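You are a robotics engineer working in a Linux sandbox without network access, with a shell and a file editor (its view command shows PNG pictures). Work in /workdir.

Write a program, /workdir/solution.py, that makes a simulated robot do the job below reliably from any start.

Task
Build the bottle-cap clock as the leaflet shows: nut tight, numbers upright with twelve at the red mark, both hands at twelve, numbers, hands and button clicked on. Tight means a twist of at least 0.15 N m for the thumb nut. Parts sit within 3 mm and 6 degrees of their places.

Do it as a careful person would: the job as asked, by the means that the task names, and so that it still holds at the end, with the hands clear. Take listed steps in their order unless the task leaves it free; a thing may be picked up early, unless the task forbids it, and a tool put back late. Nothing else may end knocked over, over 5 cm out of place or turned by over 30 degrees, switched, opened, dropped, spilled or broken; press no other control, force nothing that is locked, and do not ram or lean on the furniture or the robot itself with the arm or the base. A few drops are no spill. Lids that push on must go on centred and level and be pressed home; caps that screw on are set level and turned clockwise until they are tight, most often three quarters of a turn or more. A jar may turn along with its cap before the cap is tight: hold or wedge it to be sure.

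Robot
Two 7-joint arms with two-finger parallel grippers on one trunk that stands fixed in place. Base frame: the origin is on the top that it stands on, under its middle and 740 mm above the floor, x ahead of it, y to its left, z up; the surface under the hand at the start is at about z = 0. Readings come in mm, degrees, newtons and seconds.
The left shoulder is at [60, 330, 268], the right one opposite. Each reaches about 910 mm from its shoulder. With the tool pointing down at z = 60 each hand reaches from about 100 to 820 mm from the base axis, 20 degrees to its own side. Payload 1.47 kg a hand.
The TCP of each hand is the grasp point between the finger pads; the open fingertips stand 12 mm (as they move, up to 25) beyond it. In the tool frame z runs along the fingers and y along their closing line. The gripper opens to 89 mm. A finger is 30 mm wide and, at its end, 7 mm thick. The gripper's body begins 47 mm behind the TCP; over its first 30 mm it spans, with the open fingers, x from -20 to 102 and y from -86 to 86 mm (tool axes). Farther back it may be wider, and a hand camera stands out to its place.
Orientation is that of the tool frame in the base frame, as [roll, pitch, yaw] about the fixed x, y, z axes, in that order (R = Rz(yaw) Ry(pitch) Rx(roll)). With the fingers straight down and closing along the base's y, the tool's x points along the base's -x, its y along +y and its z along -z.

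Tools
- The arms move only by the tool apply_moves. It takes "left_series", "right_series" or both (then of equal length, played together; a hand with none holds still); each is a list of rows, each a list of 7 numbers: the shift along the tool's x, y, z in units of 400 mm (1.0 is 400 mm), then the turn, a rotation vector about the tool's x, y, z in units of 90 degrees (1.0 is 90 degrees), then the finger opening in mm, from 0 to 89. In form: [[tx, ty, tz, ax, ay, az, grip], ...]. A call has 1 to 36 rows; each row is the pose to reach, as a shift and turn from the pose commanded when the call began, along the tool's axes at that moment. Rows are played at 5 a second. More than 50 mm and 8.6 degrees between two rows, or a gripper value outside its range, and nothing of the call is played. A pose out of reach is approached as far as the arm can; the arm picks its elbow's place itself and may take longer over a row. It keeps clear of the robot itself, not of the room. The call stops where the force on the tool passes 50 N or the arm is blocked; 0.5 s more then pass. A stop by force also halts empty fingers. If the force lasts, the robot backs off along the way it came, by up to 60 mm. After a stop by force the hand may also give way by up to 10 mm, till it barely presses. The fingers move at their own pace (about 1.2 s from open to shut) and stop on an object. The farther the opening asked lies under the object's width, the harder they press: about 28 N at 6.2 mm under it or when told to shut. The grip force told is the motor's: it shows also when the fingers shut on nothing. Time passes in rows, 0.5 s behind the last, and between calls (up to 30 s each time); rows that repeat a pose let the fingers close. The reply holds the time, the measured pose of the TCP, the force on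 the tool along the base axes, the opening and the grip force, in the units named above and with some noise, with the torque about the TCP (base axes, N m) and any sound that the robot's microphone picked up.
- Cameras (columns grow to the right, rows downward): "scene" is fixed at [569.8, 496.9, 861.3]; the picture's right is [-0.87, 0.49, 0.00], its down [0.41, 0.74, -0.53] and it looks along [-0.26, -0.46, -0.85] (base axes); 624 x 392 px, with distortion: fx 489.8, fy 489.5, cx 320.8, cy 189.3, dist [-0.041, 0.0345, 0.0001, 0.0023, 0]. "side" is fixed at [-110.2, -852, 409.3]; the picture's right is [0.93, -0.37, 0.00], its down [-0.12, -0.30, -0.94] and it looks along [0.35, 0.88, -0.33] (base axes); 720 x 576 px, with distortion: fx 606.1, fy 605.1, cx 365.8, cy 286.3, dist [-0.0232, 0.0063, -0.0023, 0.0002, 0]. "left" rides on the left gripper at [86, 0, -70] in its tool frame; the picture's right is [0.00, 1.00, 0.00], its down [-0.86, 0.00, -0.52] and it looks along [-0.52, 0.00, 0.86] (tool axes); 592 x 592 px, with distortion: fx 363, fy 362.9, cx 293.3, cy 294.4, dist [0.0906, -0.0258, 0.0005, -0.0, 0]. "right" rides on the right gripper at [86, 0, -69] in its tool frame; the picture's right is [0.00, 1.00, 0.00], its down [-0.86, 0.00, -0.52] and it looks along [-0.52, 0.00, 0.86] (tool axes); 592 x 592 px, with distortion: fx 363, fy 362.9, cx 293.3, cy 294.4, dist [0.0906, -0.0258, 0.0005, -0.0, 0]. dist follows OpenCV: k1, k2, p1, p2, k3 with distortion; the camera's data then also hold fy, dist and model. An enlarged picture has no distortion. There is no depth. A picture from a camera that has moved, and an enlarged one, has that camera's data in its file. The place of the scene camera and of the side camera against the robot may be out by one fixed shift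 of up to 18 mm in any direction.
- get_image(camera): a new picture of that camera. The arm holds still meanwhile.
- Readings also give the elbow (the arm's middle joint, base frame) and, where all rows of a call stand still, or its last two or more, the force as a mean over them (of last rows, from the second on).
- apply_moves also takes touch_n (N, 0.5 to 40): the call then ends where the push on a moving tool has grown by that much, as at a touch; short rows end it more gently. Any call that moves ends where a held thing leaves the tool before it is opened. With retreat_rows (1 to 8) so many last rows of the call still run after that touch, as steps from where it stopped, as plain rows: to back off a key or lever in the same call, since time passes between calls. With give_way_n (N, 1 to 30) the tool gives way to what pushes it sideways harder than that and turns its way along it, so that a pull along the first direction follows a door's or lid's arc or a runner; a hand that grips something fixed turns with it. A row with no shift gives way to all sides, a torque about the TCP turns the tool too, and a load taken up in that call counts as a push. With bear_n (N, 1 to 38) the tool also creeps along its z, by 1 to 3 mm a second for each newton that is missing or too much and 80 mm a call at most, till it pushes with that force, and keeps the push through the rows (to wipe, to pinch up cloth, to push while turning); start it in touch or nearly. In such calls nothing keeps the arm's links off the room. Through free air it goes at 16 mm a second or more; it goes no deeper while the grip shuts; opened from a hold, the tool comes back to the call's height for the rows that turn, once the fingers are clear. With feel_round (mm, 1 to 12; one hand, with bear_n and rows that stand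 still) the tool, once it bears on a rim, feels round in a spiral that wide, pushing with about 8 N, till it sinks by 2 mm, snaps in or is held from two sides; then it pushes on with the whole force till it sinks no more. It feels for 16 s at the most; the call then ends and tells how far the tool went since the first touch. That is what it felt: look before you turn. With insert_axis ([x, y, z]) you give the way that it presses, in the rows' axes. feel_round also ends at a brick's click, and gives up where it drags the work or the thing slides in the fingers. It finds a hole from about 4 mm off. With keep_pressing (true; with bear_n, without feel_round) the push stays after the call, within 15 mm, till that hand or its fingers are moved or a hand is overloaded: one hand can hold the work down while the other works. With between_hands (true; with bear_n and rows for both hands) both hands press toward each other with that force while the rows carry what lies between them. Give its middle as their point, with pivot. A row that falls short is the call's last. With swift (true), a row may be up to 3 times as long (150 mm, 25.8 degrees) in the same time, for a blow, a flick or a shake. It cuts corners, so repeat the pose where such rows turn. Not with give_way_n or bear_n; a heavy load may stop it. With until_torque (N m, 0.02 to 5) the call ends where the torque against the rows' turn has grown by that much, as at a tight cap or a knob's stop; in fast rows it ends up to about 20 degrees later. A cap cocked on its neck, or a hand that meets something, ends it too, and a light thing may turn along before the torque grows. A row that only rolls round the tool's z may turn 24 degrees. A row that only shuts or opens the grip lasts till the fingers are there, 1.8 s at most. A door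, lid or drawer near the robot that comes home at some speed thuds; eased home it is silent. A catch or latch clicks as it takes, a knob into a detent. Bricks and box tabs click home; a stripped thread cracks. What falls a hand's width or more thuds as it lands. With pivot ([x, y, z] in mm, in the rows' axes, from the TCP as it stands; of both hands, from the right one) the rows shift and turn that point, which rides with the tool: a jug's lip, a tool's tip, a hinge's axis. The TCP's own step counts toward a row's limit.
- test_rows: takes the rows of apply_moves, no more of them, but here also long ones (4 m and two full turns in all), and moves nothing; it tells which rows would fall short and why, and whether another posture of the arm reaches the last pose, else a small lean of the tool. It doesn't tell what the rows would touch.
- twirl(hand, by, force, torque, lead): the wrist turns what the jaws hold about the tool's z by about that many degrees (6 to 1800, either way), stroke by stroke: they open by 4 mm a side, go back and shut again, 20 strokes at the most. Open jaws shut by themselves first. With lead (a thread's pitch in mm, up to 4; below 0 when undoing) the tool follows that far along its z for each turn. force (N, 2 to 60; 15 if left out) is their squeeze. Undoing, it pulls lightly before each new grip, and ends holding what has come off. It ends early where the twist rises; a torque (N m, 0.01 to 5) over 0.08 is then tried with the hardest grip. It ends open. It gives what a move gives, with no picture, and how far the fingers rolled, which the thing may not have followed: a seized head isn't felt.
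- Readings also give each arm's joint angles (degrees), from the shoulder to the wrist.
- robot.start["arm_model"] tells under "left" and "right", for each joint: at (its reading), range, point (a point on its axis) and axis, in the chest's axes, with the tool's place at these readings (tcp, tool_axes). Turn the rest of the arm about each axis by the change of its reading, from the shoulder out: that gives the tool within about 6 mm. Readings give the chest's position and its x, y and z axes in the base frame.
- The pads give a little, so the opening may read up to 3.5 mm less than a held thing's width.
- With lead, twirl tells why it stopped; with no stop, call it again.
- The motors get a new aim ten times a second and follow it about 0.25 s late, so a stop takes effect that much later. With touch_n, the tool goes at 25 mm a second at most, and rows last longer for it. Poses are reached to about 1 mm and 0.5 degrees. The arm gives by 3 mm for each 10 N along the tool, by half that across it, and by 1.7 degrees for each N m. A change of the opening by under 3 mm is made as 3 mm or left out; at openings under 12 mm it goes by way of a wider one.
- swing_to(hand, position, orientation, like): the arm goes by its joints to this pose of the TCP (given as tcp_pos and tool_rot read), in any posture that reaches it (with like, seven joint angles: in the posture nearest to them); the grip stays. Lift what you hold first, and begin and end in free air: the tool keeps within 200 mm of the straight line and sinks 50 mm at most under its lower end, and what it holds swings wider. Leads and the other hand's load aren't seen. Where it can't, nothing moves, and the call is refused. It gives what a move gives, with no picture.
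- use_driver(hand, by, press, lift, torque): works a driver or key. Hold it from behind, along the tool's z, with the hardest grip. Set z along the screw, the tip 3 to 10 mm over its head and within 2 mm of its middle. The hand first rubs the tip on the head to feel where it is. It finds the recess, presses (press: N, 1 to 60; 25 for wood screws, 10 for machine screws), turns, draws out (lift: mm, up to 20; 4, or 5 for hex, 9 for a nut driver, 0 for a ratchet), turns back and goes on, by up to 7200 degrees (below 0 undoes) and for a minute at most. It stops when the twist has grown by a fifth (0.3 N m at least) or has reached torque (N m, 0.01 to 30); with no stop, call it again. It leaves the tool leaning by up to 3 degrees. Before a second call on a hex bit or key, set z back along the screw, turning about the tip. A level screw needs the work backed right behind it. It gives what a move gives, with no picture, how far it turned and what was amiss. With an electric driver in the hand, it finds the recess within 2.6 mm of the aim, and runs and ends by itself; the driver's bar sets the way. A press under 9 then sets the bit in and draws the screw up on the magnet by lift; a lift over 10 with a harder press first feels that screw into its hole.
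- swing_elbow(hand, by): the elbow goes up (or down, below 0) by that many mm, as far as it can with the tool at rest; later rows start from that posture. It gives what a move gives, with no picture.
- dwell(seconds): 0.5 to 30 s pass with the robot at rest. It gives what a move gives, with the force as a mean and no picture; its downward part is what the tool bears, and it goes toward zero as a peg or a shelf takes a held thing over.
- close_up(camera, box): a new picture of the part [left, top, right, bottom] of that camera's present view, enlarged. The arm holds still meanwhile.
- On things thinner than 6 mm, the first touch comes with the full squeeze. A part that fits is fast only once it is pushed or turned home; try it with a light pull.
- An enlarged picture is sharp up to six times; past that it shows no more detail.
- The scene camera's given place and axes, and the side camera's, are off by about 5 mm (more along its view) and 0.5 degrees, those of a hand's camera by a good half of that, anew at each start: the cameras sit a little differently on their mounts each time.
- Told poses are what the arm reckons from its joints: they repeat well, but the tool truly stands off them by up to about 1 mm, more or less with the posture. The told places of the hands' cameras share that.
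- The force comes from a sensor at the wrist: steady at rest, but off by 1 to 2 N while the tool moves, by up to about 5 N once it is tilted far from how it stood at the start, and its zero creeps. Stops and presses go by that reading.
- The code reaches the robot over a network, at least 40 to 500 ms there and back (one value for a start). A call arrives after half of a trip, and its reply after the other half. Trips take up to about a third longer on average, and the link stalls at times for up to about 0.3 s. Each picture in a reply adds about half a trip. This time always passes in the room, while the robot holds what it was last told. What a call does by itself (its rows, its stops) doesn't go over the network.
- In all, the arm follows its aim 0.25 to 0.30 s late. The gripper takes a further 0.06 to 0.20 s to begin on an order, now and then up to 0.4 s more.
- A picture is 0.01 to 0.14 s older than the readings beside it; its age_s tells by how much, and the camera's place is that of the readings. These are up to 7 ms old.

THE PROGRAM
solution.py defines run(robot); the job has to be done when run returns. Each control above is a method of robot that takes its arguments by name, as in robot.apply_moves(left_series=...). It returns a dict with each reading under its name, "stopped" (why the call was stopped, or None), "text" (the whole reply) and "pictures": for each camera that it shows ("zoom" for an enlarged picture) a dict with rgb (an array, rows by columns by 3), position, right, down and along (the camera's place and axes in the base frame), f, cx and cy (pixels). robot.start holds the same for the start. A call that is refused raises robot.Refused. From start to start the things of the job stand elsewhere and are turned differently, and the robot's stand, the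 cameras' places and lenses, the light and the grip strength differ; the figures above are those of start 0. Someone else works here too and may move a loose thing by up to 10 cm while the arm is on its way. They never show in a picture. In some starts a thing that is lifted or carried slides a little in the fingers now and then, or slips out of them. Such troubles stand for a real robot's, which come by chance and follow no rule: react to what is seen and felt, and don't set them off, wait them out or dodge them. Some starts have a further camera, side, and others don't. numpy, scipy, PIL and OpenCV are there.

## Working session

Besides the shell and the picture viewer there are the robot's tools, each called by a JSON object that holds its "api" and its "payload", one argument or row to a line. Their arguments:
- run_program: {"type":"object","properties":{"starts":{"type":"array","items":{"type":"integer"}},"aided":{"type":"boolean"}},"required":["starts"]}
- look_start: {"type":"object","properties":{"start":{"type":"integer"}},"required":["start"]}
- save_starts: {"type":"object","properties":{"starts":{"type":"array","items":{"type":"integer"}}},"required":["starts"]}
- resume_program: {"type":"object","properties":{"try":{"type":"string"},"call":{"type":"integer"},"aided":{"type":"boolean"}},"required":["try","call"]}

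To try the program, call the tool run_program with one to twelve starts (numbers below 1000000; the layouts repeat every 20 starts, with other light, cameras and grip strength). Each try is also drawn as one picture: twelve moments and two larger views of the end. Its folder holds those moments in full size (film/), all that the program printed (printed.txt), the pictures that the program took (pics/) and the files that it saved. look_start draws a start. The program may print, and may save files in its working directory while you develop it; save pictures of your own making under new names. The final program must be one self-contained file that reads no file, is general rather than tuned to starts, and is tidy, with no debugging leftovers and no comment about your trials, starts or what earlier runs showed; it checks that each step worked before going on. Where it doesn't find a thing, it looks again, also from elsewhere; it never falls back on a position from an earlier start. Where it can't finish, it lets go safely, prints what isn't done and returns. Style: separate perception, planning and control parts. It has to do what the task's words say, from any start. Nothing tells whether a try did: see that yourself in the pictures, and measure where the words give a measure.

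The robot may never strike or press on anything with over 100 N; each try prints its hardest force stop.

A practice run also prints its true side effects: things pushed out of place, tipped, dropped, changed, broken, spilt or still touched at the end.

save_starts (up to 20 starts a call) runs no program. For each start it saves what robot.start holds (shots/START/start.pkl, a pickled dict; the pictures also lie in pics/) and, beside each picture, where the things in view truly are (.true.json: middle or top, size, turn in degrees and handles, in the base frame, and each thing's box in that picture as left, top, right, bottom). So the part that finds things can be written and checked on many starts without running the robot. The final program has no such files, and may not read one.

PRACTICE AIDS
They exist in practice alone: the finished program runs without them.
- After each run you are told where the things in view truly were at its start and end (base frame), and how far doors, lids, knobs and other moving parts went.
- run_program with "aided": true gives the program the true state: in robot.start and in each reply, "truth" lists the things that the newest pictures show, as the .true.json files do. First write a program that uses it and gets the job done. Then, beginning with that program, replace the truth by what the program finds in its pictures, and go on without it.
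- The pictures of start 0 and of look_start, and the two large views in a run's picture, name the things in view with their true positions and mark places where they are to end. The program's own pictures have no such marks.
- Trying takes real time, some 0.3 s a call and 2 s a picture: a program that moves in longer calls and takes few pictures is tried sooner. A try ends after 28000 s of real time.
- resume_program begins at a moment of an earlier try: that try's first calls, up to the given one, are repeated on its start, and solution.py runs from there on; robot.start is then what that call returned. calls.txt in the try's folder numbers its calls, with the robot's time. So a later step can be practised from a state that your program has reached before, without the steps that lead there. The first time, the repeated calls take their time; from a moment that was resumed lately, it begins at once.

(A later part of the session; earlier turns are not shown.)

```bash
cd /workdir && cat src/p0* src/p1*
```

```text
"""Builds the bottle-cap clock in the order of its leaflet.

The file has five parts: geometry, the shapes of the kit, perception, planning
and control; the job at the end ties them together. Lengths are in mm, angles
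in degrees, forces in N. A pose is a 4 x 4 matrix in the base frame. In a
part's own frame z is up, the origin lies in the middle of its underside and x
points to twelve o'clock.
"""
import functools
import heapq
import itertools
import math
import re
from dataclasses import dataclass, field

import cv2
import numpy as np
from scipy import ndimage
from scipy.spatial import ConvexHull
from scipy.spatial.transform import Rotation


class Trouble(Exception):
    """A step did not work out; the message says what was seen or felt."""


class Missing(Trouble):
    """Trying again would not help."""


# ---------------------------------------------------------------------------
# Geometry
# ---------------------------------------------------------------------------

UP = np.array([0.0, 0.0, 1.0])


def frame(position=(0, 0, 0), rotation=np.eye(3)):
    pose = np.eye(4)
    pose[:3, :3] = rotation
    pose[:3, 3] = position
    return pose


def shift(x=0.0, y=0.0, z=0.0):
    return frame((x, y, z))


def turn(x=0.0, y=0.0, z=0.0):
    """The pose that turns by the rotation vector (x, y, z)."""
    return frame(rotation=cv2.Rodrigues(np.radians([x, y, z], dtype=float))[0])


def motion(six):
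    """The pose with the shift six[:3] and the rotation vector six[3:]."""
    return shift(*six[:3]) @ turn(*six[3:])


def six_of(pose):
    return np.r_[pose[:3, 3], Rotation.from_matrix(pose[:3, :3]).as_rotvec(degrees=True)]


def inverse(pose):
    return frame(-pose[:3, :3].T @ pose[:3, 3], pose[:3, :3].T)


def carry(pose, points):
    return np.asarray(points, float) @ pose[:3, :3].T + pose[:3, 3]


def place_of(pose):
    return pose[:3, 3].copy()


def yaw_of(pose):
    return math.degrees(math.atan2(pose[1, 0], pose[0, 0]))


def tilt_of(pose):
    return math.degrees(math.acos(np.clip(pose[2, 2], -1, 1)))


def level(pose):
    """The upright pose with the same place and heading."""
    return frame(place_of(pose)) @ turn(z=yaw_of(pose))


def wrap(angle, period=360.0):
    return (angle + period / 2) % period - period / 2


def length(vector):
    return float(np.linalg.norm(vector))


def unit(vectors):
    return vectors / np.maximum(np.linalg.norm(vectors, axis=-1, keepdims=True), 1e-9)


def bearing(vector):
    return math.degrees(math.atan2(vector[1], vector[0]))


def heading(angle):
    return np.array([math.cos(math.radians(angle)), math.sin(math.radians(angle)), 0.0])


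def gap_between(one, other):
    """Distance and angle between two poses."""
    six = six_of(inverse(one) @ other)
    return length(six[:3]), length(six[3:])


def axes_from(z_axis, x_hint):
    """The rotation with this z axis whose x axis is nearest to the hint."""
    z_axis = unit(np.asarray(z_axis, float))
    y_axis = np.cross(z_axis, x_hint)
    if length(y_axis) < 1e-6:
        y_axis = np.cross(z_axis, np.roll(z_axis, 1) * (1, -1, 0.5))
    y_axis = unit(y_axis)
    return np.c_[np.cross(y_axis, z_axis), y_axis, z_axis]


def pointing_down(position, yaw, lean=0.0):
    """A tool pose, fingers down, camera toward yaw; a lean lifts the camera's side."""
    return frame(position) @ turn(z=yaw) @ turn(x=180) @ turn(y=lean)


class Solid:
    """A convex body, given by its corners."""

    def __init__(self, corners):
        self.corners = np.asarray(corners, float)
        self.hull = ConvexHull(self.corners)
        self.planes = np.unique(np.round(self.hull.equations, 5), axis=0)
        self.low, self.high = self.corners.min(axis=0), self.corners.max(axis=0)

    def moved(self, pose):
        return Solid(carry(pose, self.corners))

    def distance(self, points):
        """At most the distance of each point from the body; below 0 inside it."""
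        return (points @ self.planes[:, :3].T + self.planes[:, 3]).max(axis=-1)

    def hides(self, points, eye, skin=0.05):
        """Which points are behind or inside the body, seen from the eye."""
        start = points @ self.planes[:, :3].T + self.planes[:, 3] + skin
        slope = (self.planes[:, :3] @ eye + self.planes[:, 3] + skin) - start
        crossing = -start / np.where(np.abs(slope) < 1e-9, 1e-9, slope)
        enters = np.where(slope <= -1e-9, crossing, 0).max(axis=1)
        leaves = np.where(slope > -1e-9, crossing, 1).min(axis=1)
        return np.maximum(enters, 0) < np.minimum(leaves, 1)

    def skin(self, step):
        """Points all over the surface, about step apart."""
        points = []
        for a, b, c in self.corners[self.hull.simplices]:
            count = math.ceil(2 * max(length(b - a), length(c - a), length(c - b)) / step)
            u, v = np.array([(i, j) for i in range(count + 1) for j in range(count + 1 - i)]).T / count
            points.append(a + np.outer(u, b - a) + np.outer(v, c - a))
        points = np.vstack(points)
        points = points[np.argsort(-np.linalg.norm(points - points.mean(axis=0), axis=1))]
        return points[np.unique(np.floor(points / step), axis=0, return_index=True)[1]]

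    def edge_points(self, step):
        """Rows of point, direction and the normals of the two faces that meet there."""
        normals, rows = self.hull.equations[:, :3], []
        for face, others in enumerate(self.hull.neighbors):
            for corner, other in enumerate(others):
                if other > face and normals[face] @ normals[other] < 0.99999:
                    a, b = self.corners[np.delete(self.hull.simplices[face], corner)]
                    rows += line_points(a, b, step, normals[face], normals[other])
        return rows


def line_points(a, b, step, normal, other_normal):
    count = max(1, round(length(b - a) / step))
    return [np.r_[a + (b - a) * (k + 0.5) / count, unit(b - a), normal, other_normal]
            for k in range(count)]


def circle(radius, z=0.0, count=48, centre=(0, 0)):
    angles = np.arange(count) * 2 * math.pi / count
    return np.c_[centre[0] + radius * np.cos(angles), centre[1] + radius * np.sin(angles),
                 np.full(count, float(z))]


def box(x_range, y_range, z_range):
    return Solid(list(itertools.product(x_range, y_range, z_range)))


def turned_body(profile, count=48, centre=(0, 0)):
    """A body of revolution about z, from (radius, z) pairs."""
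    return Solid(np.vstack([circle(radius, z, count, centre) for radius, z in profile]))


def prism(outline, z_range):
    return Solid([(x, y, z) for x, y in outline for z in z_range])


class Shape:
    """What a camera can see of a thing: the edges of its solids and flat marks.

    A mark is a closed outline with the normal of its face; lines are drawn
    as a thin dark stroke rather than as the border between two colours. The
    true edges lie within play of these.
    """

    def __init__(self, solids, marks=(), lines=(), step=1.0, play=0.3):
        self.solids, self.play = list(solids), play
        rows = [row for solid in solids for row in solid.edge_points(step)]
        counts = [len(rows)]
        for group in (marks, lines):
            for outline, normal in group:
                for a, b in zip(outline, np.roll(outline, -1, axis=0)):
                    rows += line_points(a, b, step, normal, normal)
            counts.append(len(rows))
        self.points, self.directions, self.normal_a, self.normal_b = np.hsplit(np.array(rows), 4)
        index = np.arange(len(rows))
        self.sharp = (index >= counts[0]) | (np.sum(self.normal_a * self.normal_b, axis=1) < 0.8)
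        self.stroke = index >= counts[1]

    def visible(self, eye):
        """Indices of the edge points in sight, and which of them are on an outline."""
        sight = unit(eye - self.points)
        facing_a = np.sum(sight * self.normal_a, axis=1)
        facing_b = np.sum(sight * self.normal_b, axis=1)
        outline = (facing_a > 0) != (facing_b > 0)
        index = np.flatnonzero(outline | (self.sharp & (np.minimum(facing_a, facing_b) > 0.15)))
        for solid in self.solids:
            index = index[~solid.hides(self.points[index], eye)]
        return index, outline[index]


# ---------------------------------------------------------------------------
# The shapes of the kit and of the hand
# ---------------------------------------------------------------------------

CRADLE_FLOOR, CRADLE_SEAT = 12.0, 28.0
DIAL_FACE, PEG_TOP, PEG_CIRCLE = 5.0, 14.0, 82.0
RISER_TOP, STRIP_TOP, TRAY_TOP = 35.0, 10.0, 12.0
CAP_TOP, LABEL_RADIUS = 6.7, 10.8

# The outlines of the digits on the caps: right and up in tenths of a mm.
DIGITS = {
    "0": "-1,72 -19,68 -27,63 -34,55 -42,35 -44,2 -41,-26 -32,-45 -27,-51 -17,-56 -6,-59 4,-59 20,-54 28,-48 33,-40 "
         "38,-29 42,-15 43,18 39,39 36,48 30,58 18,68 / -4,52 3,52 11,47 15,39 18,23 18,-11 15,-27 10,-36 1,-40 -8,-38 "
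         "-14,-32 -18,-21 -19,-7 -19,20 -17,39 -13,46 -9,50",
    "1": "-8,69 -39,48 -39,30 -12,47 -9,46 -9,-37 -11,-38 -39,-38 -40,-55 -37,-57 45,-57 44,-38 17,-38 16,-37 16,68",
    "2": "-26,64 -32,59 -39,50 -43,39 -43,34 -20,33 -17,41 -13,47 -7,49 1,49 6,48 12,44 15,37 15,30 8,18 -22,-9 "
         "-38,-27 -45,-39 -45,-56 41,-57 41,-37 -15,-36 -11,-28 24,2 34,14 39,29 39,40 36,51 27,62 12,68 -10,69",
    "3": "-9,69 -20,67 -31,61 -40,51 -45,37 -21,34 -17,44 -13,48 -5,51 5,49 11,44 14,38 14,30 12,25 4,19 -15,16 -15,-2 "
         "3,-3 11,-7 17,-15 16,-27 13,-31 8,-35 -7,-37 -17,-32 -23,-20 -46,-22 -47,-24 -41,-39 -30,-50 -15,-56 5,-57 "
         "16,-55 27,-50 34,-44 39,-36 41,-26 41,-17 39,-8 29,2 14,8 26,13 33,20 38,30 38,41 36,49 32,56 23,64 9,69",
    "4": "5,69 -48,-11 -49,-29 -48,-31 7,-31 9,-33 9,-56 31,-57 33,-31 47,-31 49,-30 49,-13 33,-12 32,-11 32,68 / 8,44 "
         "8,-11 -27,-12 -28,-10",
    "5": "-38,69 -42,0 -19,0 -8,7 5,7 9,5 15,0 18,-7 19,-17 17,-25 14,-30 4,-37 -7,-37 -13,-35 -18,-31 -22,-23 -45,-24 "
         "-43,-35 -39,-42 -33,-48 -19,-55 -9,-57 4,-57 19,-53 27,-49 34,-42 41,-30 43,-19 43,-8 41,3 37,11 32,18 27,22 "
         "16,26 -2,27 -17,21 -16,50 -14,51 36,51 36,68",
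    "6": "0,69 -11,68 -20,64 -28,59 -34,51 -39,41 -43,27 -44,-6 -40,-27 -31,-43 -24,-50 -16,-54 -5,-57 6,-57 15,-55 "
         "24,-51 33,-43 40,-28 41,-9 39,1 35,9 29,16 22,21 11,23 -3,23 -11,19 -19,12 -21,13 -20,27 -17,37 -13,43 -6,49 "
         "-2,51 6,50 12,45 17,38 38,42 33,54 25,63 13,68 / -3,6 4,5 11,1 15,-4 17,-11 17,-21 14,-30 10,-35 3,-38 "
         "-4,-38 -11,-34 -16,-27 -19,-18 -19,-9 -15,-1 -10,4",
    "7": "-43,69 -43,49 18,48 -3,15 -14,-5 -21,-24 -24,-39 -25,-56 -1,-57 3,-29 10,-8 22,17 42,49 42,68",
    "8": "-16,68 -26,64 -32,60 -38,54 -42,44 -42,33 -39,23 -32,15 -22,9 -34,3 -41,-5 -45,-16 -44,-31 -38,-43 -27,-52 "
         "-9,-57 12,-56 23,-53 30,-48 36,-42 41,-33 43,-17 38,-4 31,3 19,9 29,15 37,24 39,33 39,43 33,56 27,62 21,65 "
         "5,69 / -11,-1 -5,1 4,0 10,-2 15,-7 17,-14 17,-25 15,-32 11,-37 3,-40 -5,-40 -13,-37 -17,-33 -20,-25 -20,-12 "
         "-16,-5 / -9,51 4,52 12,46 15,39 15,31 13,24 9,20 3,18 -6,18 -11,20 -15,24 -17,29 -17,41 -15,47",
    "9": "-9,69 -27,63 -34,58 -40,50 -45,33 -43,12 -38,2 -33,-4 -28,-8 -18,-12 -1,-12 8,-8 17,-1 17,-10 15,-23 10,-31 "
         "5,-36 -1,-38 -7,-38 -13,-36 -17,-32 -21,-25 -39,-27 -42,-29 -37,-42 -29,-51 -16,-56 1,-57 9,-55 19,-51 "
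         "27,-44 32,-37 37,-25 40,-12 41,21 36,45 26,59 19,65 11,68 / -5,51 1,50 8,47 14,39 16,31 16,21 13,13 7,7 -1,5 "
         "-8,6 -13,9 -18,16 -20,23 -20,33 -17,43 -11,49",
}


@dataclass
class Patch:
    """Points of a thing, all at one height, that show a paint; with a weight below 0, that don't."""
    paint: str
    z: float
    points: np.ndarray
    weight: float = 1.0


@dataclass(eq=False)
class Thing:
    """Something on the table.

    The pattern is how a large thing looks from above, and the front is what
    tells its four quarter turns apart. Posts stand on it, mostly out of sight.
    """
    name: str
    shape: Shape
    pattern: tuple = ()
    front: tuple = ()
    posts: tuple = ()

    @property
    def corners(self):
        return np.vstack([solid.corners for solid in self.shape.solids])

    @property
    def middle(self):
        return (self.corners.min(axis=0) + self.corners.max(axis=0)) / 2

    @property
    def size(self):
        return float(np.ptp(self.corners, axis=0).max())


@dataclass(eq=False)
class Grip:
    """A way to hold a part.

    Each hold is a frame on the part whose y axis is a line along which the
    fingers can close; they then stand width apart and may touch the part
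    between the two heights of the band. A makeshift grip has a cost.
    """
    width: float
    band: tuple
    holds: list
    cost: float = 0.0


@dataclass(eq=False)
class Part(Thing):
    """A thing that the robot handles, by the first of its grips where it can.

    After a turn by period about z it looks the same. The first of its solids,
    as many as painted says, have its paint. Let go at a tilt under topple, it
    falls upright. A thin part is taken with the fingertips up to graze mm
    lower than is clear, or until they touch. A cap also has a number and a label.
    """
    paint: str = ""
    grips: tuple = ()
    period: float = 360.0
    painted: int = 1
    topple: float = 35.0
    graze: float = 0.0
    number: int = 0
    label: Shape = None

    @property
    def width(self):
        return self.grips[0].width

    def turned_over(self, pose):
        """The pose with the part's main body in the same place, but upside down."""
        middle = frame(self.shape.solids[0].corners.mean(axis=0))
        return pose @ middle @ turn(x=180) @ inverse(middle)


def turns(step, first=0.0):
    return [turn(z=angle) for angle in np.arange(first, 360, step)]


def peg_place(hour):
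    return PEG_CIRCLE * heading(-30 * hour)


def area(half_x, half_y, centres=((0, 0),), step=4.0):
    """Points that fill a rectangle about each of the centres."""
    xs, ys = (np.linspace(-half, half, round(2 * half / step) + 1) for half in (half_x, half_y))
    return np.array([(centre[0] + x, centre[1] + y) for centre in centres for x in xs for y in ys])


def border(half_x, half_y):
    """Points in a narrow band just outside a rectangle."""
    points = area(half_x + 12, half_y + 12)
    return points[np.any(np.abs(points) > (half_x + 2, half_y + 2), axis=1)]


def cradle_shape():
    solids = [box((-118, 118), (-118, 118), (0, CRADLE_FLOOR)), box((-34.4, -29.2), (-34.4, 34.4), (12, 16.6))]
    for side in (1, -1):
        solids += [box((-29.2, 34.4), (side * 29.2, side * 34.4), (12, 16.6)),
                   box((29.2, 34.4), (side * 13.3, side * 29.2), (12, 16.6))]
        for end in (1, -1):
            solids += [box((end * 80.3, end * 115.6), (side * 80.3, side * 115.6), (12, CRADLE_SEAT)),
                       box((end * 80.3, end * 115.6), (side * 106.3, side * 115.6), (CRADLE_SEAT, 31.2)),
                       box((end * 106.3, end * 115.6), (side * 80.3, side * 106.3), (CRADLE_SEAT, 31.2))]
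    screws = [(circle(4.05, 12.2, 16, centre), UP) for centre in itertools.product((-55, 55), (-100, 100))]
    return Shape(solids, screws, step=3)


def dial_shape():
    pegs = [turned_body([(12.9, DIAL_FACE), (12.9, 12.4), (11.4, PEG_TOP)], 24, peg[:2]) for peg in PEGS]
    return Shape([box((-105, 105), (-105, 105), (0, DIAL_FACE))] + pegs,
                 marks=[(circle(4.75, DIAL_FACE, 16), UP), (RED_MARK, UP)],
                 lines=[(circle(62.9, DIAL_FACE, 96), UP)], step=4)


def shaft_solids():
    return [turned_body([(4.0, 16), (4.0, 33.5), (3.0, 35)], 24), turned_body([(2.8, 35), (2.8, 44.3), (2.0, 45.3)], 24),
            turned_body([(1.75, 45.3), (1.75, 56.6), (1.0, 58)], 24)]


def bored(solids, radius, height, step=1.0):
    """The shape of solids with a hole along z through them."""
    return Shape(solids, [(circle(radius, height, 24), UP), (circle(radius, 0, 24), -UP)], step=step)


def hand_shape(reach, root, belly, bore):
    blade = [(6.5, root), (0.7 * reach, belly), (reach, 0), (0.7 * reach, -belly), (6.5, -root)]
    return bored([turned_body([(7.5, 0), (7.5, 9)], 24), prism(blade, (0.2, 1.4))], bore, 9)


def number_outlines(number):
    """The printed number as closed outlines in the cap's frame."""
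    scale, middles = (1.004, [(0, 0)]) if number < 10 else (0.79, [(-4.13, 0.15), (3.97, 0.15)])
    outlines = [np.array([pair.split(",") for pair in outline.split()], float) * scale / 10 + middle
                for digit, middle in zip(str(number), middles) for outline in DIGITS[digit].split("/")]
    if number in (6, 9):
        outlines.append(np.array([(-3.5, -8.5), (3.5, -8.5), (3.5, -7.2), (-3.5, -7.2)]))
    return [np.c_[outline[:, 1], -outline[:, 0], np.full(len(outline), CAP_TOP)] for outline in outlines]


def cap_part(number):
    marks = number_outlines(number) + [circle(LABEL_RADIUS, CAP_TOP)]
    return Part(f"cap {number}", Shape([turned_body([(15.7, 0), (13.6, 5.2), (12.4, CAP_TOP)], 24)]),
                paint=("red", "yellow", "teal")[number % 3], grips=[Grip(31.4, (0, 4.5), turns(15))],
                topple=70, number=number, label=Shape([], [(mark, UP) for mark in marks]))


PEGS = [peg_place(hour) for hour in range(12)]
RED_MARK = np.array([(63.0, 0, DIAL_FACE), (44.1, 9.4, DIAL_FACE), (44.1, -9.4, DIAL_FACE)])
TRAY_PLACES = [np.array([x, y, 23.0]) for x in (-52, 0, 52) for y in (-78, -26, 26, 78)]

CRADLE = Thing("cradle", cradle_shape(), (
    Patch("wood", 12, area(112, 112)), Patch("wood", 12, border(118, 118), -1),
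    Patch("orange", 28, area(12, 12, list(itertools.product((-98, 98), repeat=2))), 0.5),
    Patch("orange", 12, area(12, 12, ((98, 0), (-98, 0), (0, 98), (0, -98))), -0.5)),
    (Patch("orange", 16.6, area(0, 8, [(-31.8, 0)])), Patch("orange", 14, area(0, 8, [(31.8, 0)]), -1)))
STRIP = Thing("strip", Shape([box((-120, 120), (-50, 50), (0, STRIP_TOP))], step=3), (
    Patch("wood", STRIP_TOP, area(116, 46)), Patch("wood", STRIP_TOP, border(120, 50), -1)))
TRAY = Thing("tray", Shape([box((-80, 80), (-104, 104), (0, TRAY_TOP))], step=3), (
    Patch("wood", 30, area(6, 6, TRAY_PLACES), -1), Patch("wood", TRAY_TOP, area(76, 100), 1),
    Patch("wood", TRAY_TOP, border(80, 104), -1)),
    posts=tuple(turned_body([(11, TRAY_TOP), (11, 27), (10, 28)], 24, place[:2]) for place in TRAY_PLACES))
POSTS = Shape([*TRAY.shape.solids, *TRAY.posts], step=1.5)
SHAFT = Shape(shaft_solids())
HANGER = Shape([box((27.8, 51.8), (-9.7, 9.7), (0, 2))], play=0.6)
RISER = turned_body([(100, 0), (100, RISER_TOP)], 16)

DIAL = Part("board", dial_shape(), (
    Patch("pale", DIAL_FACE, area(100, 100)), Patch("pale", DIAL_FACE, border(105, 105), -0.7),
    Patch("wood", PEG_TOP, area(6, 6, PEGS))),
    (Patch("red", DIAL_FACE, area(4, 4, [(49, 0)])),),
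    grips=[Grip(25.8, (DIAL_FACE, 12.4), [frame(peg) @ turn(z=side + bearing(peg)) for peg in PEGS for side in (90, -90)])])
MOVEMENT = Part("movement", Shape([box((-27.8, 27.8), (-27.8, 27.8), (0, 15.8)), *HANGER.solids, *SHAFT.solids],
                                  step=1.5, play=0.6),
                paint="black", grips=[Grip(56, (5.5, 16), turns(90)), Grip(8, (22, 33), turns(15), 2.0)])
WASHER = Part("washer", bored([turned_body([(12, 0), (12, 1.6)])], 4.4, 1.6),
              paint="steel", grips=[Grip(24, (0, 1.6), turns(15))], period=30, graze=2.0)
NUT = Part("nut", bored([turned_body([(11.5, 0), (11.5, 9)], 12)], 4.3, 9),
           paint="yellow", grips=[Grip(22.2, (0, 9), turns(30, 15))], period=30, topple=55)
CAPS = [cap_part(number) for number in (12, 3, 6, 9, 1, 4, 7, 10, 2, 5, 8, 11)]
HOUR_HAND = Part("hour hand", hand_shape(46, 3.05, 6.0, 2.9),
                 paint="black", grips=[Grip(15, (0, 9), turns(15))], painted=2)
MINUTE_HAND = Part("minute hand", hand_shape(64, 3.0, 3.9, 1.85),
                   paint="blue", grips=[Grip(15, (0, 9), turns(15))], painted=2)
BUTTON = Part("button", Shape([turned_body([(6.5, 0), (6.5, 9), (3.5, 11.5)], 24)], [(circle(1.85, 0, 24), -UP)]),
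              paint="red", grips=[Grip(13, (0, 9), turns(15))], period=30)
HANDS = (HOUR_HAND, MINUTE_HAND)


@dataclass
class Seat:
    """Where a part ends, as the height of its underside above that of the cradle or the board.

    It begins to enter mouth mm higher, and can be let go from slack mm higher
    on. The fingers bring it no lower than drop mm above its seat, and with a
    push of so many N at most.
    """
    height: float
    mouth: float
    slack: float
    drop: float = 0.0
    push: float = 3.5


SEATS = {MOVEMENT: Seat(CRADLE_FLOOR, 5, 2.4), DIAL: Seat(CRADLE_SEAT, 42, 2), WASHER: Seat(DIAL_FACE, 37, 14, 4),
         NUT: Seat(6.6, 35.5, 7.5), HOUR_HAND: Seat(17.8, 24.5, 9, push=6), MINUTE_HAND: Seat(27.8, 14.5, 10.5, push=6),
         BUTTON: Seat(38, 4.5, 2.5), **{cap: Seat(9.2, 5, 2.5) for cap in CAPS}}

PAD_HALF_WIDTH = 15.0


def fingertip(opening):
    """How far the fingertips stand beyond the TCP; they swing on links of 55 mm."""
    return math.sqrt(55 ** 2 - (opening / 2 - 9) ** 2) - 29.75


def finger_solids(opening, tip=None):
    tip = fingertip(opening) if tip is None else tip
    solids = []
    for side in (1, -1):
        sections = [((-16, 16), (0, 7), (0, 42))], [((-9, 9), (3, 13), (9,)), ((-13, 13), (3, 36), (52, 70))]
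        for group in sections:
            solids.append(Solid([(x, side * (opening / 2 + y), tip - z)
                                 for section in group for x, y, z in itertools.product(*section)]))
    return solids


def body_solids(opening):
    span = max(55, opening / 2 + 42)
    return [box((-20, 20), (-span, span), (-77, -47)), box((20, 102), (-35, 35), (-100, -47)),
            box((-55, 45), (-52, 52), (-150, -77)), turned_body([(45, -280), (45, -150)], 12)]
```

```bash
cd /workdir && cat src/p7*
```

```text
# ---------------------------------------------------------------------------
# Control: taking a part up, carrying it and putting it down
# ---------------------------------------------------------------------------

SQUEEZE, STRADDLE, LIFT = 8.0, 9.5, 14.0
TOUCH, CLICK_FORCE = 3.5, 32.0
NUDGES = [np.zeros(3)] * 2 + [radius * heading(angle) for radius, first in ((0.7, 0), (1.5, 45))
                              for angle in range(first, 360, 90)]


def way_out(tool):
    """The direction nearest to up in which open fingers pass by what is between them."""
    return unit(UP - tool[:3, 1] * tool[2, 1])


class Handler(Crew):
    def __init__(self, robot):
        super().__init__(robot)
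        self.setbacks = 0

    def plan(self, part, targets, most_effort):
        """The best plan that an arm can follow, or None; its arm is set to work.

        For every second setback of the present step one plan is passed over.
        """
        source = shift(z=part.graze) @ self.bench.poses[part]
        refused, chosen = [], []
        for plan in plan_moves(self.chains, part, source, targets, self.bench.obstacles(part), most_effort):
            ends = source @ plan.grasp, plan.target @ plan.grasp
            if all(chain is not plan.chain or wrists_apart(end, tool) for chain, tool in refused for end in ends):
                self.use(plan.chain)
                out_of_reach = [(plan.chain, end) for end in ends if self.arm.way_to(shift(z=HOVER) @ end) is None]
                refused += out_of_reach
                chosen += [] if out_of_reach else [plan]
                if len(chosen) > self.setbacks // 2 or len(refused) > 10:
                    break
        if not chosen:
            return None
        self.use(chosen[-1].chain)
        self.calibrate()
        return chosen[-1]

    def take(self, part, plan):
        """Goes over the part, makes sure that it is still there, grips it and lifts it."""
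        arm, bench = self.arm, self.bench
        source = bench.poses[part]
        out = way_out(source @ plan.grasp)
        arm.opening = plan.grip.width + plan.room
        arm.travel(frame(out * (2 * HOVER if part is DIAL else HOVER)) @ source @ plan.grasp, self.obstacles())
        spread = (2, 2, 0.3, 0, 0, 3) if tilt_of(source) < 1 else (1, 1, 1, 1, 1, 1)
        seen = self.see(part, source, spread, 3)
        if seen is None:
            self.forget(part, source)
            raise Trouble(f"the {part.name} is no longer where it was")
        grasp = seen @ plan.grasp
        bench.poses[part] = seen
        arm.move(frame(out * min(plan.grip.band[1] + 8, 20)) @ grasp)
        blocked = arm.feel_to(grasp, TOUCH, pace=1.5 if part.graze else 3) > 1.5 + part.graze
        self.forget(part, seen)
        if blocked:
            raise Trouble(f"the fingers met something on their way to the {part.name}")
        arm.load, self.clicked = Load(part, plan.grip.width, inverse(arm.tool) @ seen, seen), False
        arm.set_fingers(plan.grip.width - SQUEEZE)
        self.check_grip()
        arm.move(frame(out * LIFT) @ arm.aim, pace=8)

    def check_grip(self):
        arm = self.arm
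        part = arm.load.part
        self.last_seen[part] = arm.tool @ arm.load.hold
        if not arm.is_holding():
            arm.load = None
            raise Trouble(f"the {part.name} is not in the fingers; they read {arm.width} mm")

    def check_load(self):
        """Measures how the part sits in the fingers."""
        arm, load = self.arm, self.arm.load
        self.check_grip()
        guess = arm.tool @ load.hold
        view = arm.look(carry(guess, load.part.middle), 1.15 * load.part.size + 16)
        pose, shown = pose_in_fingers(view, load.part, guess, carry(arm.tool, (0, 0, fingertip(arm.width) - 3)))
        if shown < WELL_SEEN:
            raise Trouble(f"the {load.part.name} does not sit in the fingers as it was taken")
        load.hold = inverse(arm.tool) @ pose

    def bring(self, pose):
        """Carries the load to this pose of its own."""
        self.arm.travel(pose @ inverse(self.arm.load.hold), self.obstacles())
        self.check_load()

    def release(self):
        """Opens the fingers a little; the part is taken to stay where it is."""
        arm, load = self.arm, self.arm.load
        self.bench.poses[load.part] = arm.tool @ load.hold
        arm.load = None
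        arm.set_fingers(max(load.width, arm.width) + RELEASE_ROOM)

    def withdraw(self, by=HOVER):
        self.arm.move(frame(way_out(self.arm.aim) * by) @ self.arm.aim, pace=15)

    def set_down(self, pose):
        """From above, lowers the load to a pose or until it touches, and leaves it there."""
        arm, part = self.arm, self.arm.load.part
        arm.feel_to(pose @ inverse(arm.load.hold), TOUCH)
        self.release()
        self.forget(part, pose)
        self.withdraw()

    def put_aside(self, part, point):
        """Sets a part down on the bare table near a point, more upright than it lay if need be."""
        bench = self.bench
        spots = bench.free_spots(part, point)
        plans = (self.plan(part, resting_targets(part, spots, *way), 5)
                 for way in ways_to_rest(part, tilt_of(bench.poses[part])))
        plan = next(filter(None, plans), None)
        if not plan:
            self.forget(part, bench.poses[part])
            raise Trouble(f"no grasp of the {part.name} is clear")
        self.take(part, plan)
        self.bring(shift(z=20) @ plan.target)
        self.set_down(plan.target)
        if not self.locate(part, carry(plan.target, part.middle)):
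            self.search(part)

    def insert(self, part, spin):
        """Lowers the load into its seat, turned by spin; where it catches, tries again a little aside."""
        arm, seat = self.arm, SEATS[part]
        self.bring(shift(z=seat.mouth + 4 + part.size / 8) @ self.bench.seat(part) @ spin)
        if part is not DIAL:
            self.check_base()
        for nudge in NUDGES:
            goal = frame(nudge) @ self.bench.seat(part) @ spin @ inverse(arm.load.hold)
            arm.move(shift(z=seat.mouth + 2) @ goal, pace=5)
            arm.feel_to(shift(z=seat.drop - 0.5) @ goal, seat.push, pace=1.5)
            self.check_grip()
            if arm.tool[2, 3] - goal[2, 3] < seat.slack:
                return
            arm.move(shift(z=seat.mouth + 4) @ goal, pace=5)
            self.check_load()
        raise Trouble(f"the {part.name} catches above its seat")

    def upright_grasp(self, part, pose):
        """The tool's pose, straight down and turned as little as may be, for a part in its seat.

        On a cap the fingers close toward the shaft, where there are no neighbours.
        """
        seat = self.bench.seat(part)
        step = 180 if part.period == 360 else part.period
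        yaw = yaw_of(seat) + bearing(peg_place(part.number)) + 90 if part.number else yaw_of(pose @ part.grips[0].holds[0])
        yaw += step * round(wrap(yaw_of(self.arm.aim) - yaw) / step)
        return pointing_down((*seat[:2, 3], pose[2, 3] + (0 if part.number else 1.5) + fingertip(part.width)), yaw)

    def reach_round(self, part, pose):
        """Puts the open fingers on both sides of a part in its seat."""
        arm, grasp = self.arm, self.upright_grasp(part, pose)
        arm.opening = part.width + GRASP_ROOM
        distance, angle = gap_between(arm.aim, grasp)
        if distance > 4 or angle > 10:
            self.come_over(shift(z=15) @ grasp)
        if arm.feel_to(grasp, TOUCH) > 2:
            raise Trouble(f"the fingers met something beside the {part.name}")

    def come_over(self, tool):
        """Goes to a pose over the board; from near by it only rises first."""
        arm = self.arm
        if length(place_of(arm.aim) - place_of(tool)) > 60 or gap_between(arm.aim, tool)[1] > 45:
            arm.travel(tool, self.obstacles())
        else:
            self.withdraw(max(tool[2, 3] - arm.aim[2, 3], 0))
            arm.move(tool, pace=15)

    def touch_top(self, part):
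        """Brings the fingertips down on the top of a part in its seat.

        On a hand they stand on both sides of the shaft, and leave the blade in view.
        """
        arm, bench = self.arm, self.bench
        opening, yaw = (STRADDLE, yaw_of(bench.poses[part])) if part in HANDS else (0, yaw_of(arm.aim))
        tool = pointing_down(place_of(bench.seat(part)) + UP * (part.corners[:, 2].max() + fingertip(opening)), yaw)
        self.come_over(shift(z=7) @ tool)
        arm.set_fingers(opening)
        if arm.feel_to(shift(z=-1) @ tool, TOUCH, pace=1.5) > 5:
            raise Trouble(f"the {part.name} stands too high to be pressed home")

    def press_home(self, part):
        """From a touch, presses on the top of a part and lifts the fingers off it."""
        arm = self.arm
        arm.press(CLICK_FORCE)
        self.withdraw(4)
        arm.set_fingers(part.width + GRASP_ROOM)
        self.withdraw(4)

    def let_go(self):
        """Frees the working arm: puts its load back where it came from and rises."""
        arm = self.arm
        arm.wait()
        arm.reckon()
        if arm.load and not arm.is_holding():
            self.forget(arm.load.part, arm.tool @ arm.load.hold)
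            arm.load = None
        if arm.load and self.clicked:
            self.release()
        if arm.load:
            source = arm.load.source
            self.withdraw(max(0, 100 - arm.aim[2, 3]))
            arm.travel(shift(z=HOVER) @ source @ inverse(arm.load.hold), self.obstacles())
            self.set_down(source)
        elif arm.aim[2, 3] < 130:
            arm.set_fingers(arm.width + RELEASE_ROOM)
            self.withdraw(50)
        self.freshen()
```

```bash
cd /workdir && cat src/p8*
```

```text
# ---------------------------------------------------------------------------
# The job: the steps of the leaflet
# ---------------------------------------------------------------------------

LEAFLET = [MOVEMENT, DIAL, WASHER, NUT, *CAPS, HOUR_HAND, MINUTE_HAND, BUTTON]
NUT_TORQUE = 0.25
TRIES = 8


class Builder(Handler):
    def __init__(self, robot):
        super().__init__(robot)
        self.shaft_seen_by = None

    def steps(self):
        yield self.get_bearings
        for part in LEAFLET:
            if part is WASHER:
                yield self.take_stock
            yield functools.partial(self.fit, part)
        yield self.look_over

    def carry_out(self, step):
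        """Does a step; after a setback the arm lets go and begins the step anew."""
        self.clicked = False
        for self.setbacks in range(TRIES):
            try:
                if self.setbacks:
                    self.let_go()
                return step()
            except Missing:
                raise
            except (Trouble, self.arm.robot.Refused) as trouble:
                print(f"Setback: {trouble}.")
        raise Trouble(f"a step failed {TRIES} times")

    def fit(self, part):
        """Gets a part from wherever it is into its seat and makes it fast."""
        bench = self.bench
        if part not in bench.poses or (part is DIAL and part not in self.last_seen):
            self.search(part)
            self.last_seen[part] = bench.poses[part]
        if not self.sits(part):
            self.insert(part, self.fetch(part))
            if part is NUT and (inverse(bench.seat(NUT)) @ self.arm.tool @ self.arm.load.hold)[2, 3] < 2.5:
                self.reject_nut()
            if part is BUTTON:
                self.arm.press(12)
            self.release()
        if part is NUT:
            self.tighten()
        elif part in (*CAPS, *HANDS, BUTTON):
            self.click(part)
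        self.confirm(part)
        bench.fitted.append(part)
        if part in (MOVEMENT, DIAL, NUT):
            self.shaft_seen_by = None

    def offset(self, part):
        """How far a part is from its seat: aside, above, tilted and turned."""
        pose = inverse(self.bench.seat(part)) @ self.bench.poses[part]
        return length(pose[:2, 3]), pose[2, 3], tilt_of(pose), wrap(yaw_of(pose), part.period)

    def sits(self, part):
        """Whether the part lies in its seat, if not yet fast; the movement and the board must not ride on a rim."""
        aside, above, tilt, turned = self.offset(part)
        if part in (MOVEMENT, DIAL):
            return aside < 2.5 and abs(above + math.radians(tilt) * part.size / 2) < 2.3 and abs(turned) < 4
        return aside < 2.5 and -2.5 < above < SEATS[part].slack + 1.5 and tilt < 12 and (abs(turned) < 20 or part not in CAPS)

    def fetch(self, part):
        """Takes the part so that it can go into its seat, and tells by what it is to be turned there.

        A part that lies awry, or out of reach of such a grasp, is first set down on the bare table.
        """
        bench = self.bench
        for _ in range(6):
            source, seat = bench.poses[part], bench.seat(part)
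            upright = tilt_of(source) < 5 or part in (WASHER, DIAL)
            plan = upright and self.plan(part, fixed_targets(part, seat), 3.5)
            if plan:
                if part not in (MOVEMENT, *CAPS) and self.shaft_seen_by is not self.arm:
                    self.measure_shaft()
                    self.shaft_seen_by = self.arm
                self.take(part, plan)
                return turn(z=yaw_of(inverse(seat) @ plan.target))
            self.put_aside(part, place_of((source + seat) / 2 if upright else source))
        raise Trouble(f"the {part.name} does not come to lie upright")

    def see_seated(self, part, spread):
        """Measures a part in its seat from where the camera stands; None if it doesn't show."""
        bench = self.bench
        pose = self.see_on_shaft(part) if part in HANDS else self.see(part, bench.poses[part], spread, 3)
        if pose is not None:
            bench.poses[part] = pose
        return pose

    def inspect(self, part, spread):
        """Measures a part in its seat from where the camera stands, or else from other sides."""
        guess = self.bench.poses[part]
        near = length(place_of(self.arm.tool) - place_of(guess)) < 130 + part.size / 2
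        steep = unit(place_of(self.arm.tool @ self.arm.mount) - place_of(guess))[2] > 0.5
        if near and steep and self.see_seated(part, spread) is not None:
            return
        self.withdraw(25 * near)
        for _ in self.visit(carry(guess, part.middle), CLOSE_HEIGHT + part.size / 2, (-60, 60)):
            if self.see_seated(part, spread) is not None:
                return
        self.forget(part, guess)
        raise Trouble(f"the {part.name} does not show in its seat")

    def over_seat(self, part, height):
        """The part's pose, set level and centred at a height over its seat."""
        return shift(z=height) @ self.bench.seat(part) @ turn(z=self.offset(part)[3])

    def tighten(self):
        """Screws the nut down until the wrist feels that it is tight."""
        arm, bench = self.arm, self.bench
        idle = 0
        for _ in range(8):
            height = self.offset(NUT)[1]
            self.reach_round(NUT, self.over_seat(NUT, max(height, 0)))
            idle += height < 1.5
            if idle > 2:
                self.take_nut_off()
            start = arm.tool[2, 3]
            tight = arm.screw(1800, NUT_TORQUE)
            bench.poses[NUT] = self.over_seat(NUT, max(height + arm.tool[2, 3] - start, 0))
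            if tight:
                self.withdraw()
                self.freshen()
                return
            self.inspect(NUT, (0.3, 0.3, 3, 1, 1, 10))
        raise Trouble("the nut does not become tight")

    def take_nut_off(self):
        """Grips a nut that spins freely on the washer, so that it is set aside and then turned over."""
        arm, bench = self.arm, self.bench
        pose = bench.poses.pop(NUT)
        spot = bench.free_spots(NUT, place_of(pose), 1)[0]
        arm.load = Load(NUT, NUT.width, inverse(arm.tool) @ pose, frame(spot, pose[:3, :3]))
        arm.set_fingers(NUT.width - SQUEEZE)
        self.reject_nut()

    def reject_nut(self):
        """The thread only bites with the nut the right way up."""
        load = self.arm.load
        load.hold, load.source = NUT.turned_over(load.hold), NUT.turned_over(load.source)
        raise Trouble("the nut does not catch the thread this way up")

    def aim(self, part):
        """Brings a part in its seat down to its catch; a cap is also twisted until its number stands upright."""
        arm, bench = self.arm, self.bench
        for _ in range(5):
            self.inspect(part, (0.7, 0.7, 3, 4, 4, 6))
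            if not self.sits(part):
                raise Trouble(f"the {part.name} does not sit in its place")
            _, above, _, turned = self.offset(part)
            if self.clicked or (above < 3.5 and (abs(turned) < 2.5 or part in HANDS)):
                return
            pose = self.over_seat(part, above)
            self.reach_round(part, pose)
            grasp = inverse(pose) @ arm.aim
            arm.set_fingers(part.width - SQUEEZE)
            arm.move(pose @ turn(z=-turned) @ grasp, pace=2)
            arm.feel_to(bench.seat(part) @ grasp, TOUCH, pace=1.5)
            bench.poses[part] = arm.tool @ inverse(grasp)
            arm.set_fingers(part.width + GRASP_ROOM)
        raise Trouble(f"the {part.name} does not settle in its seat")

    def set_to_twelve(self, hand):
        """Turns a hand with the fingertips that rest on it; left loose, it would swing off again."""
        arm, seat = self.arm, self.bench.seat(hand)
        arm.move(shift(z=-1.5) @ arm.aim)
        for _ in range(6):
            if self.see_seated(hand, None) is None:
                raise Trouble(f"the {hand.name} does not show under the fingers")
            turned = self.offset(hand)[3]
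            if abs(turned) < 1.2 or self.clicked:
                return
            arm.move(seat @ turn(z=-turned) @ inverse(seat) @ arm.aim)
        raise Trouble(f"the {hand.name} does not follow the fingers")

    def click(self, part):
        """Makes sure that a part points the right way and presses it home, unless it has clicked already."""
        if part is not BUTTON:
            self.aim(part)
        if not self.clicked:
            self.touch_top(part)
            if part in HANDS:
                self.set_to_twelve(part)
            self.press_home(part)
        if not self.clicked:
            raise Trouble(f"the {part.name} does not click")

    def confirm(self, part):
        """Checks by a picture that the part is where it belongs."""
        arm, bench = self.arm, self.bench
        if arm.aim[2, 3] < 150:
            self.withdraw(max(SEATS[part].mouth, 20) if part is not DIAL else 70)
        if part in (MOVEMENT, DIAL, *CAPS):
            self.inspect(part, (1.5, 1.5, 1, 1, 1, 3))
        else:
            self.go_look(place_of(bench.poses[part]), CLOSE_HEIGHT)
            self.check_base()
            bench.poses[part] = self.over_seat(part, 0)
            self.inspect(part, (0.3, 0.3, 3, 2, 2, 10))
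        aside, above, tilt, turned = self.offset(part)
        if not self.sits(part) or abs(above) > 2 or tilt > 6 or (abs(turned) > 5.5 and part.period == 360):
            raise Trouble(f"the {part.name} is {aside:.1f} mm aside, {above:.1f} mm high and turned by {turned:.0f} degrees")

    def look_over(self):
        """Checks in one last view that all the parts are still in place."""
        bench = self.bench
        self.go_look(carry(bench.poses[DIAL], DIAL.middle), 130)
        self.check_base()
        view = self.arm.look(carry(bench.poses[DIAL], DIAL.middle), 220)
        for part in (*CAPS, *HANDS, BUTTON):
            if refine([view], part, bench.poses[part], (1, 1, 0.3, 0, 0, 2), 1, bench.obstacles(part))[1] < 0.3:
                print(f"The {part.name} does not show clearly in the last view.")

    def stand_clear(self):
        for arm in self.arms.values():
            self.park(arm)


def run(robot):
    builder = Builder(robot)
    try:
        for step in builder.steps():
            builder.carry_out(step)
        closing = [builder.stand_clear]
    except Trouble as trouble:
        print(f"Giving up: {trouble}.")
        closing = [builder.let_go, builder.stand_clear]
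    for action in closing:
        try:
            action()
        except (Trouble, robot.Refused) as trouble:
            print(f"While clearing the hands: {trouble}.")
    undone = [part.name for part in LEAFLET if part not in builder.bench.fitted]
    print(f"Not fitted: {', '.join(undone)}." if undone else "The clock is built.")
```

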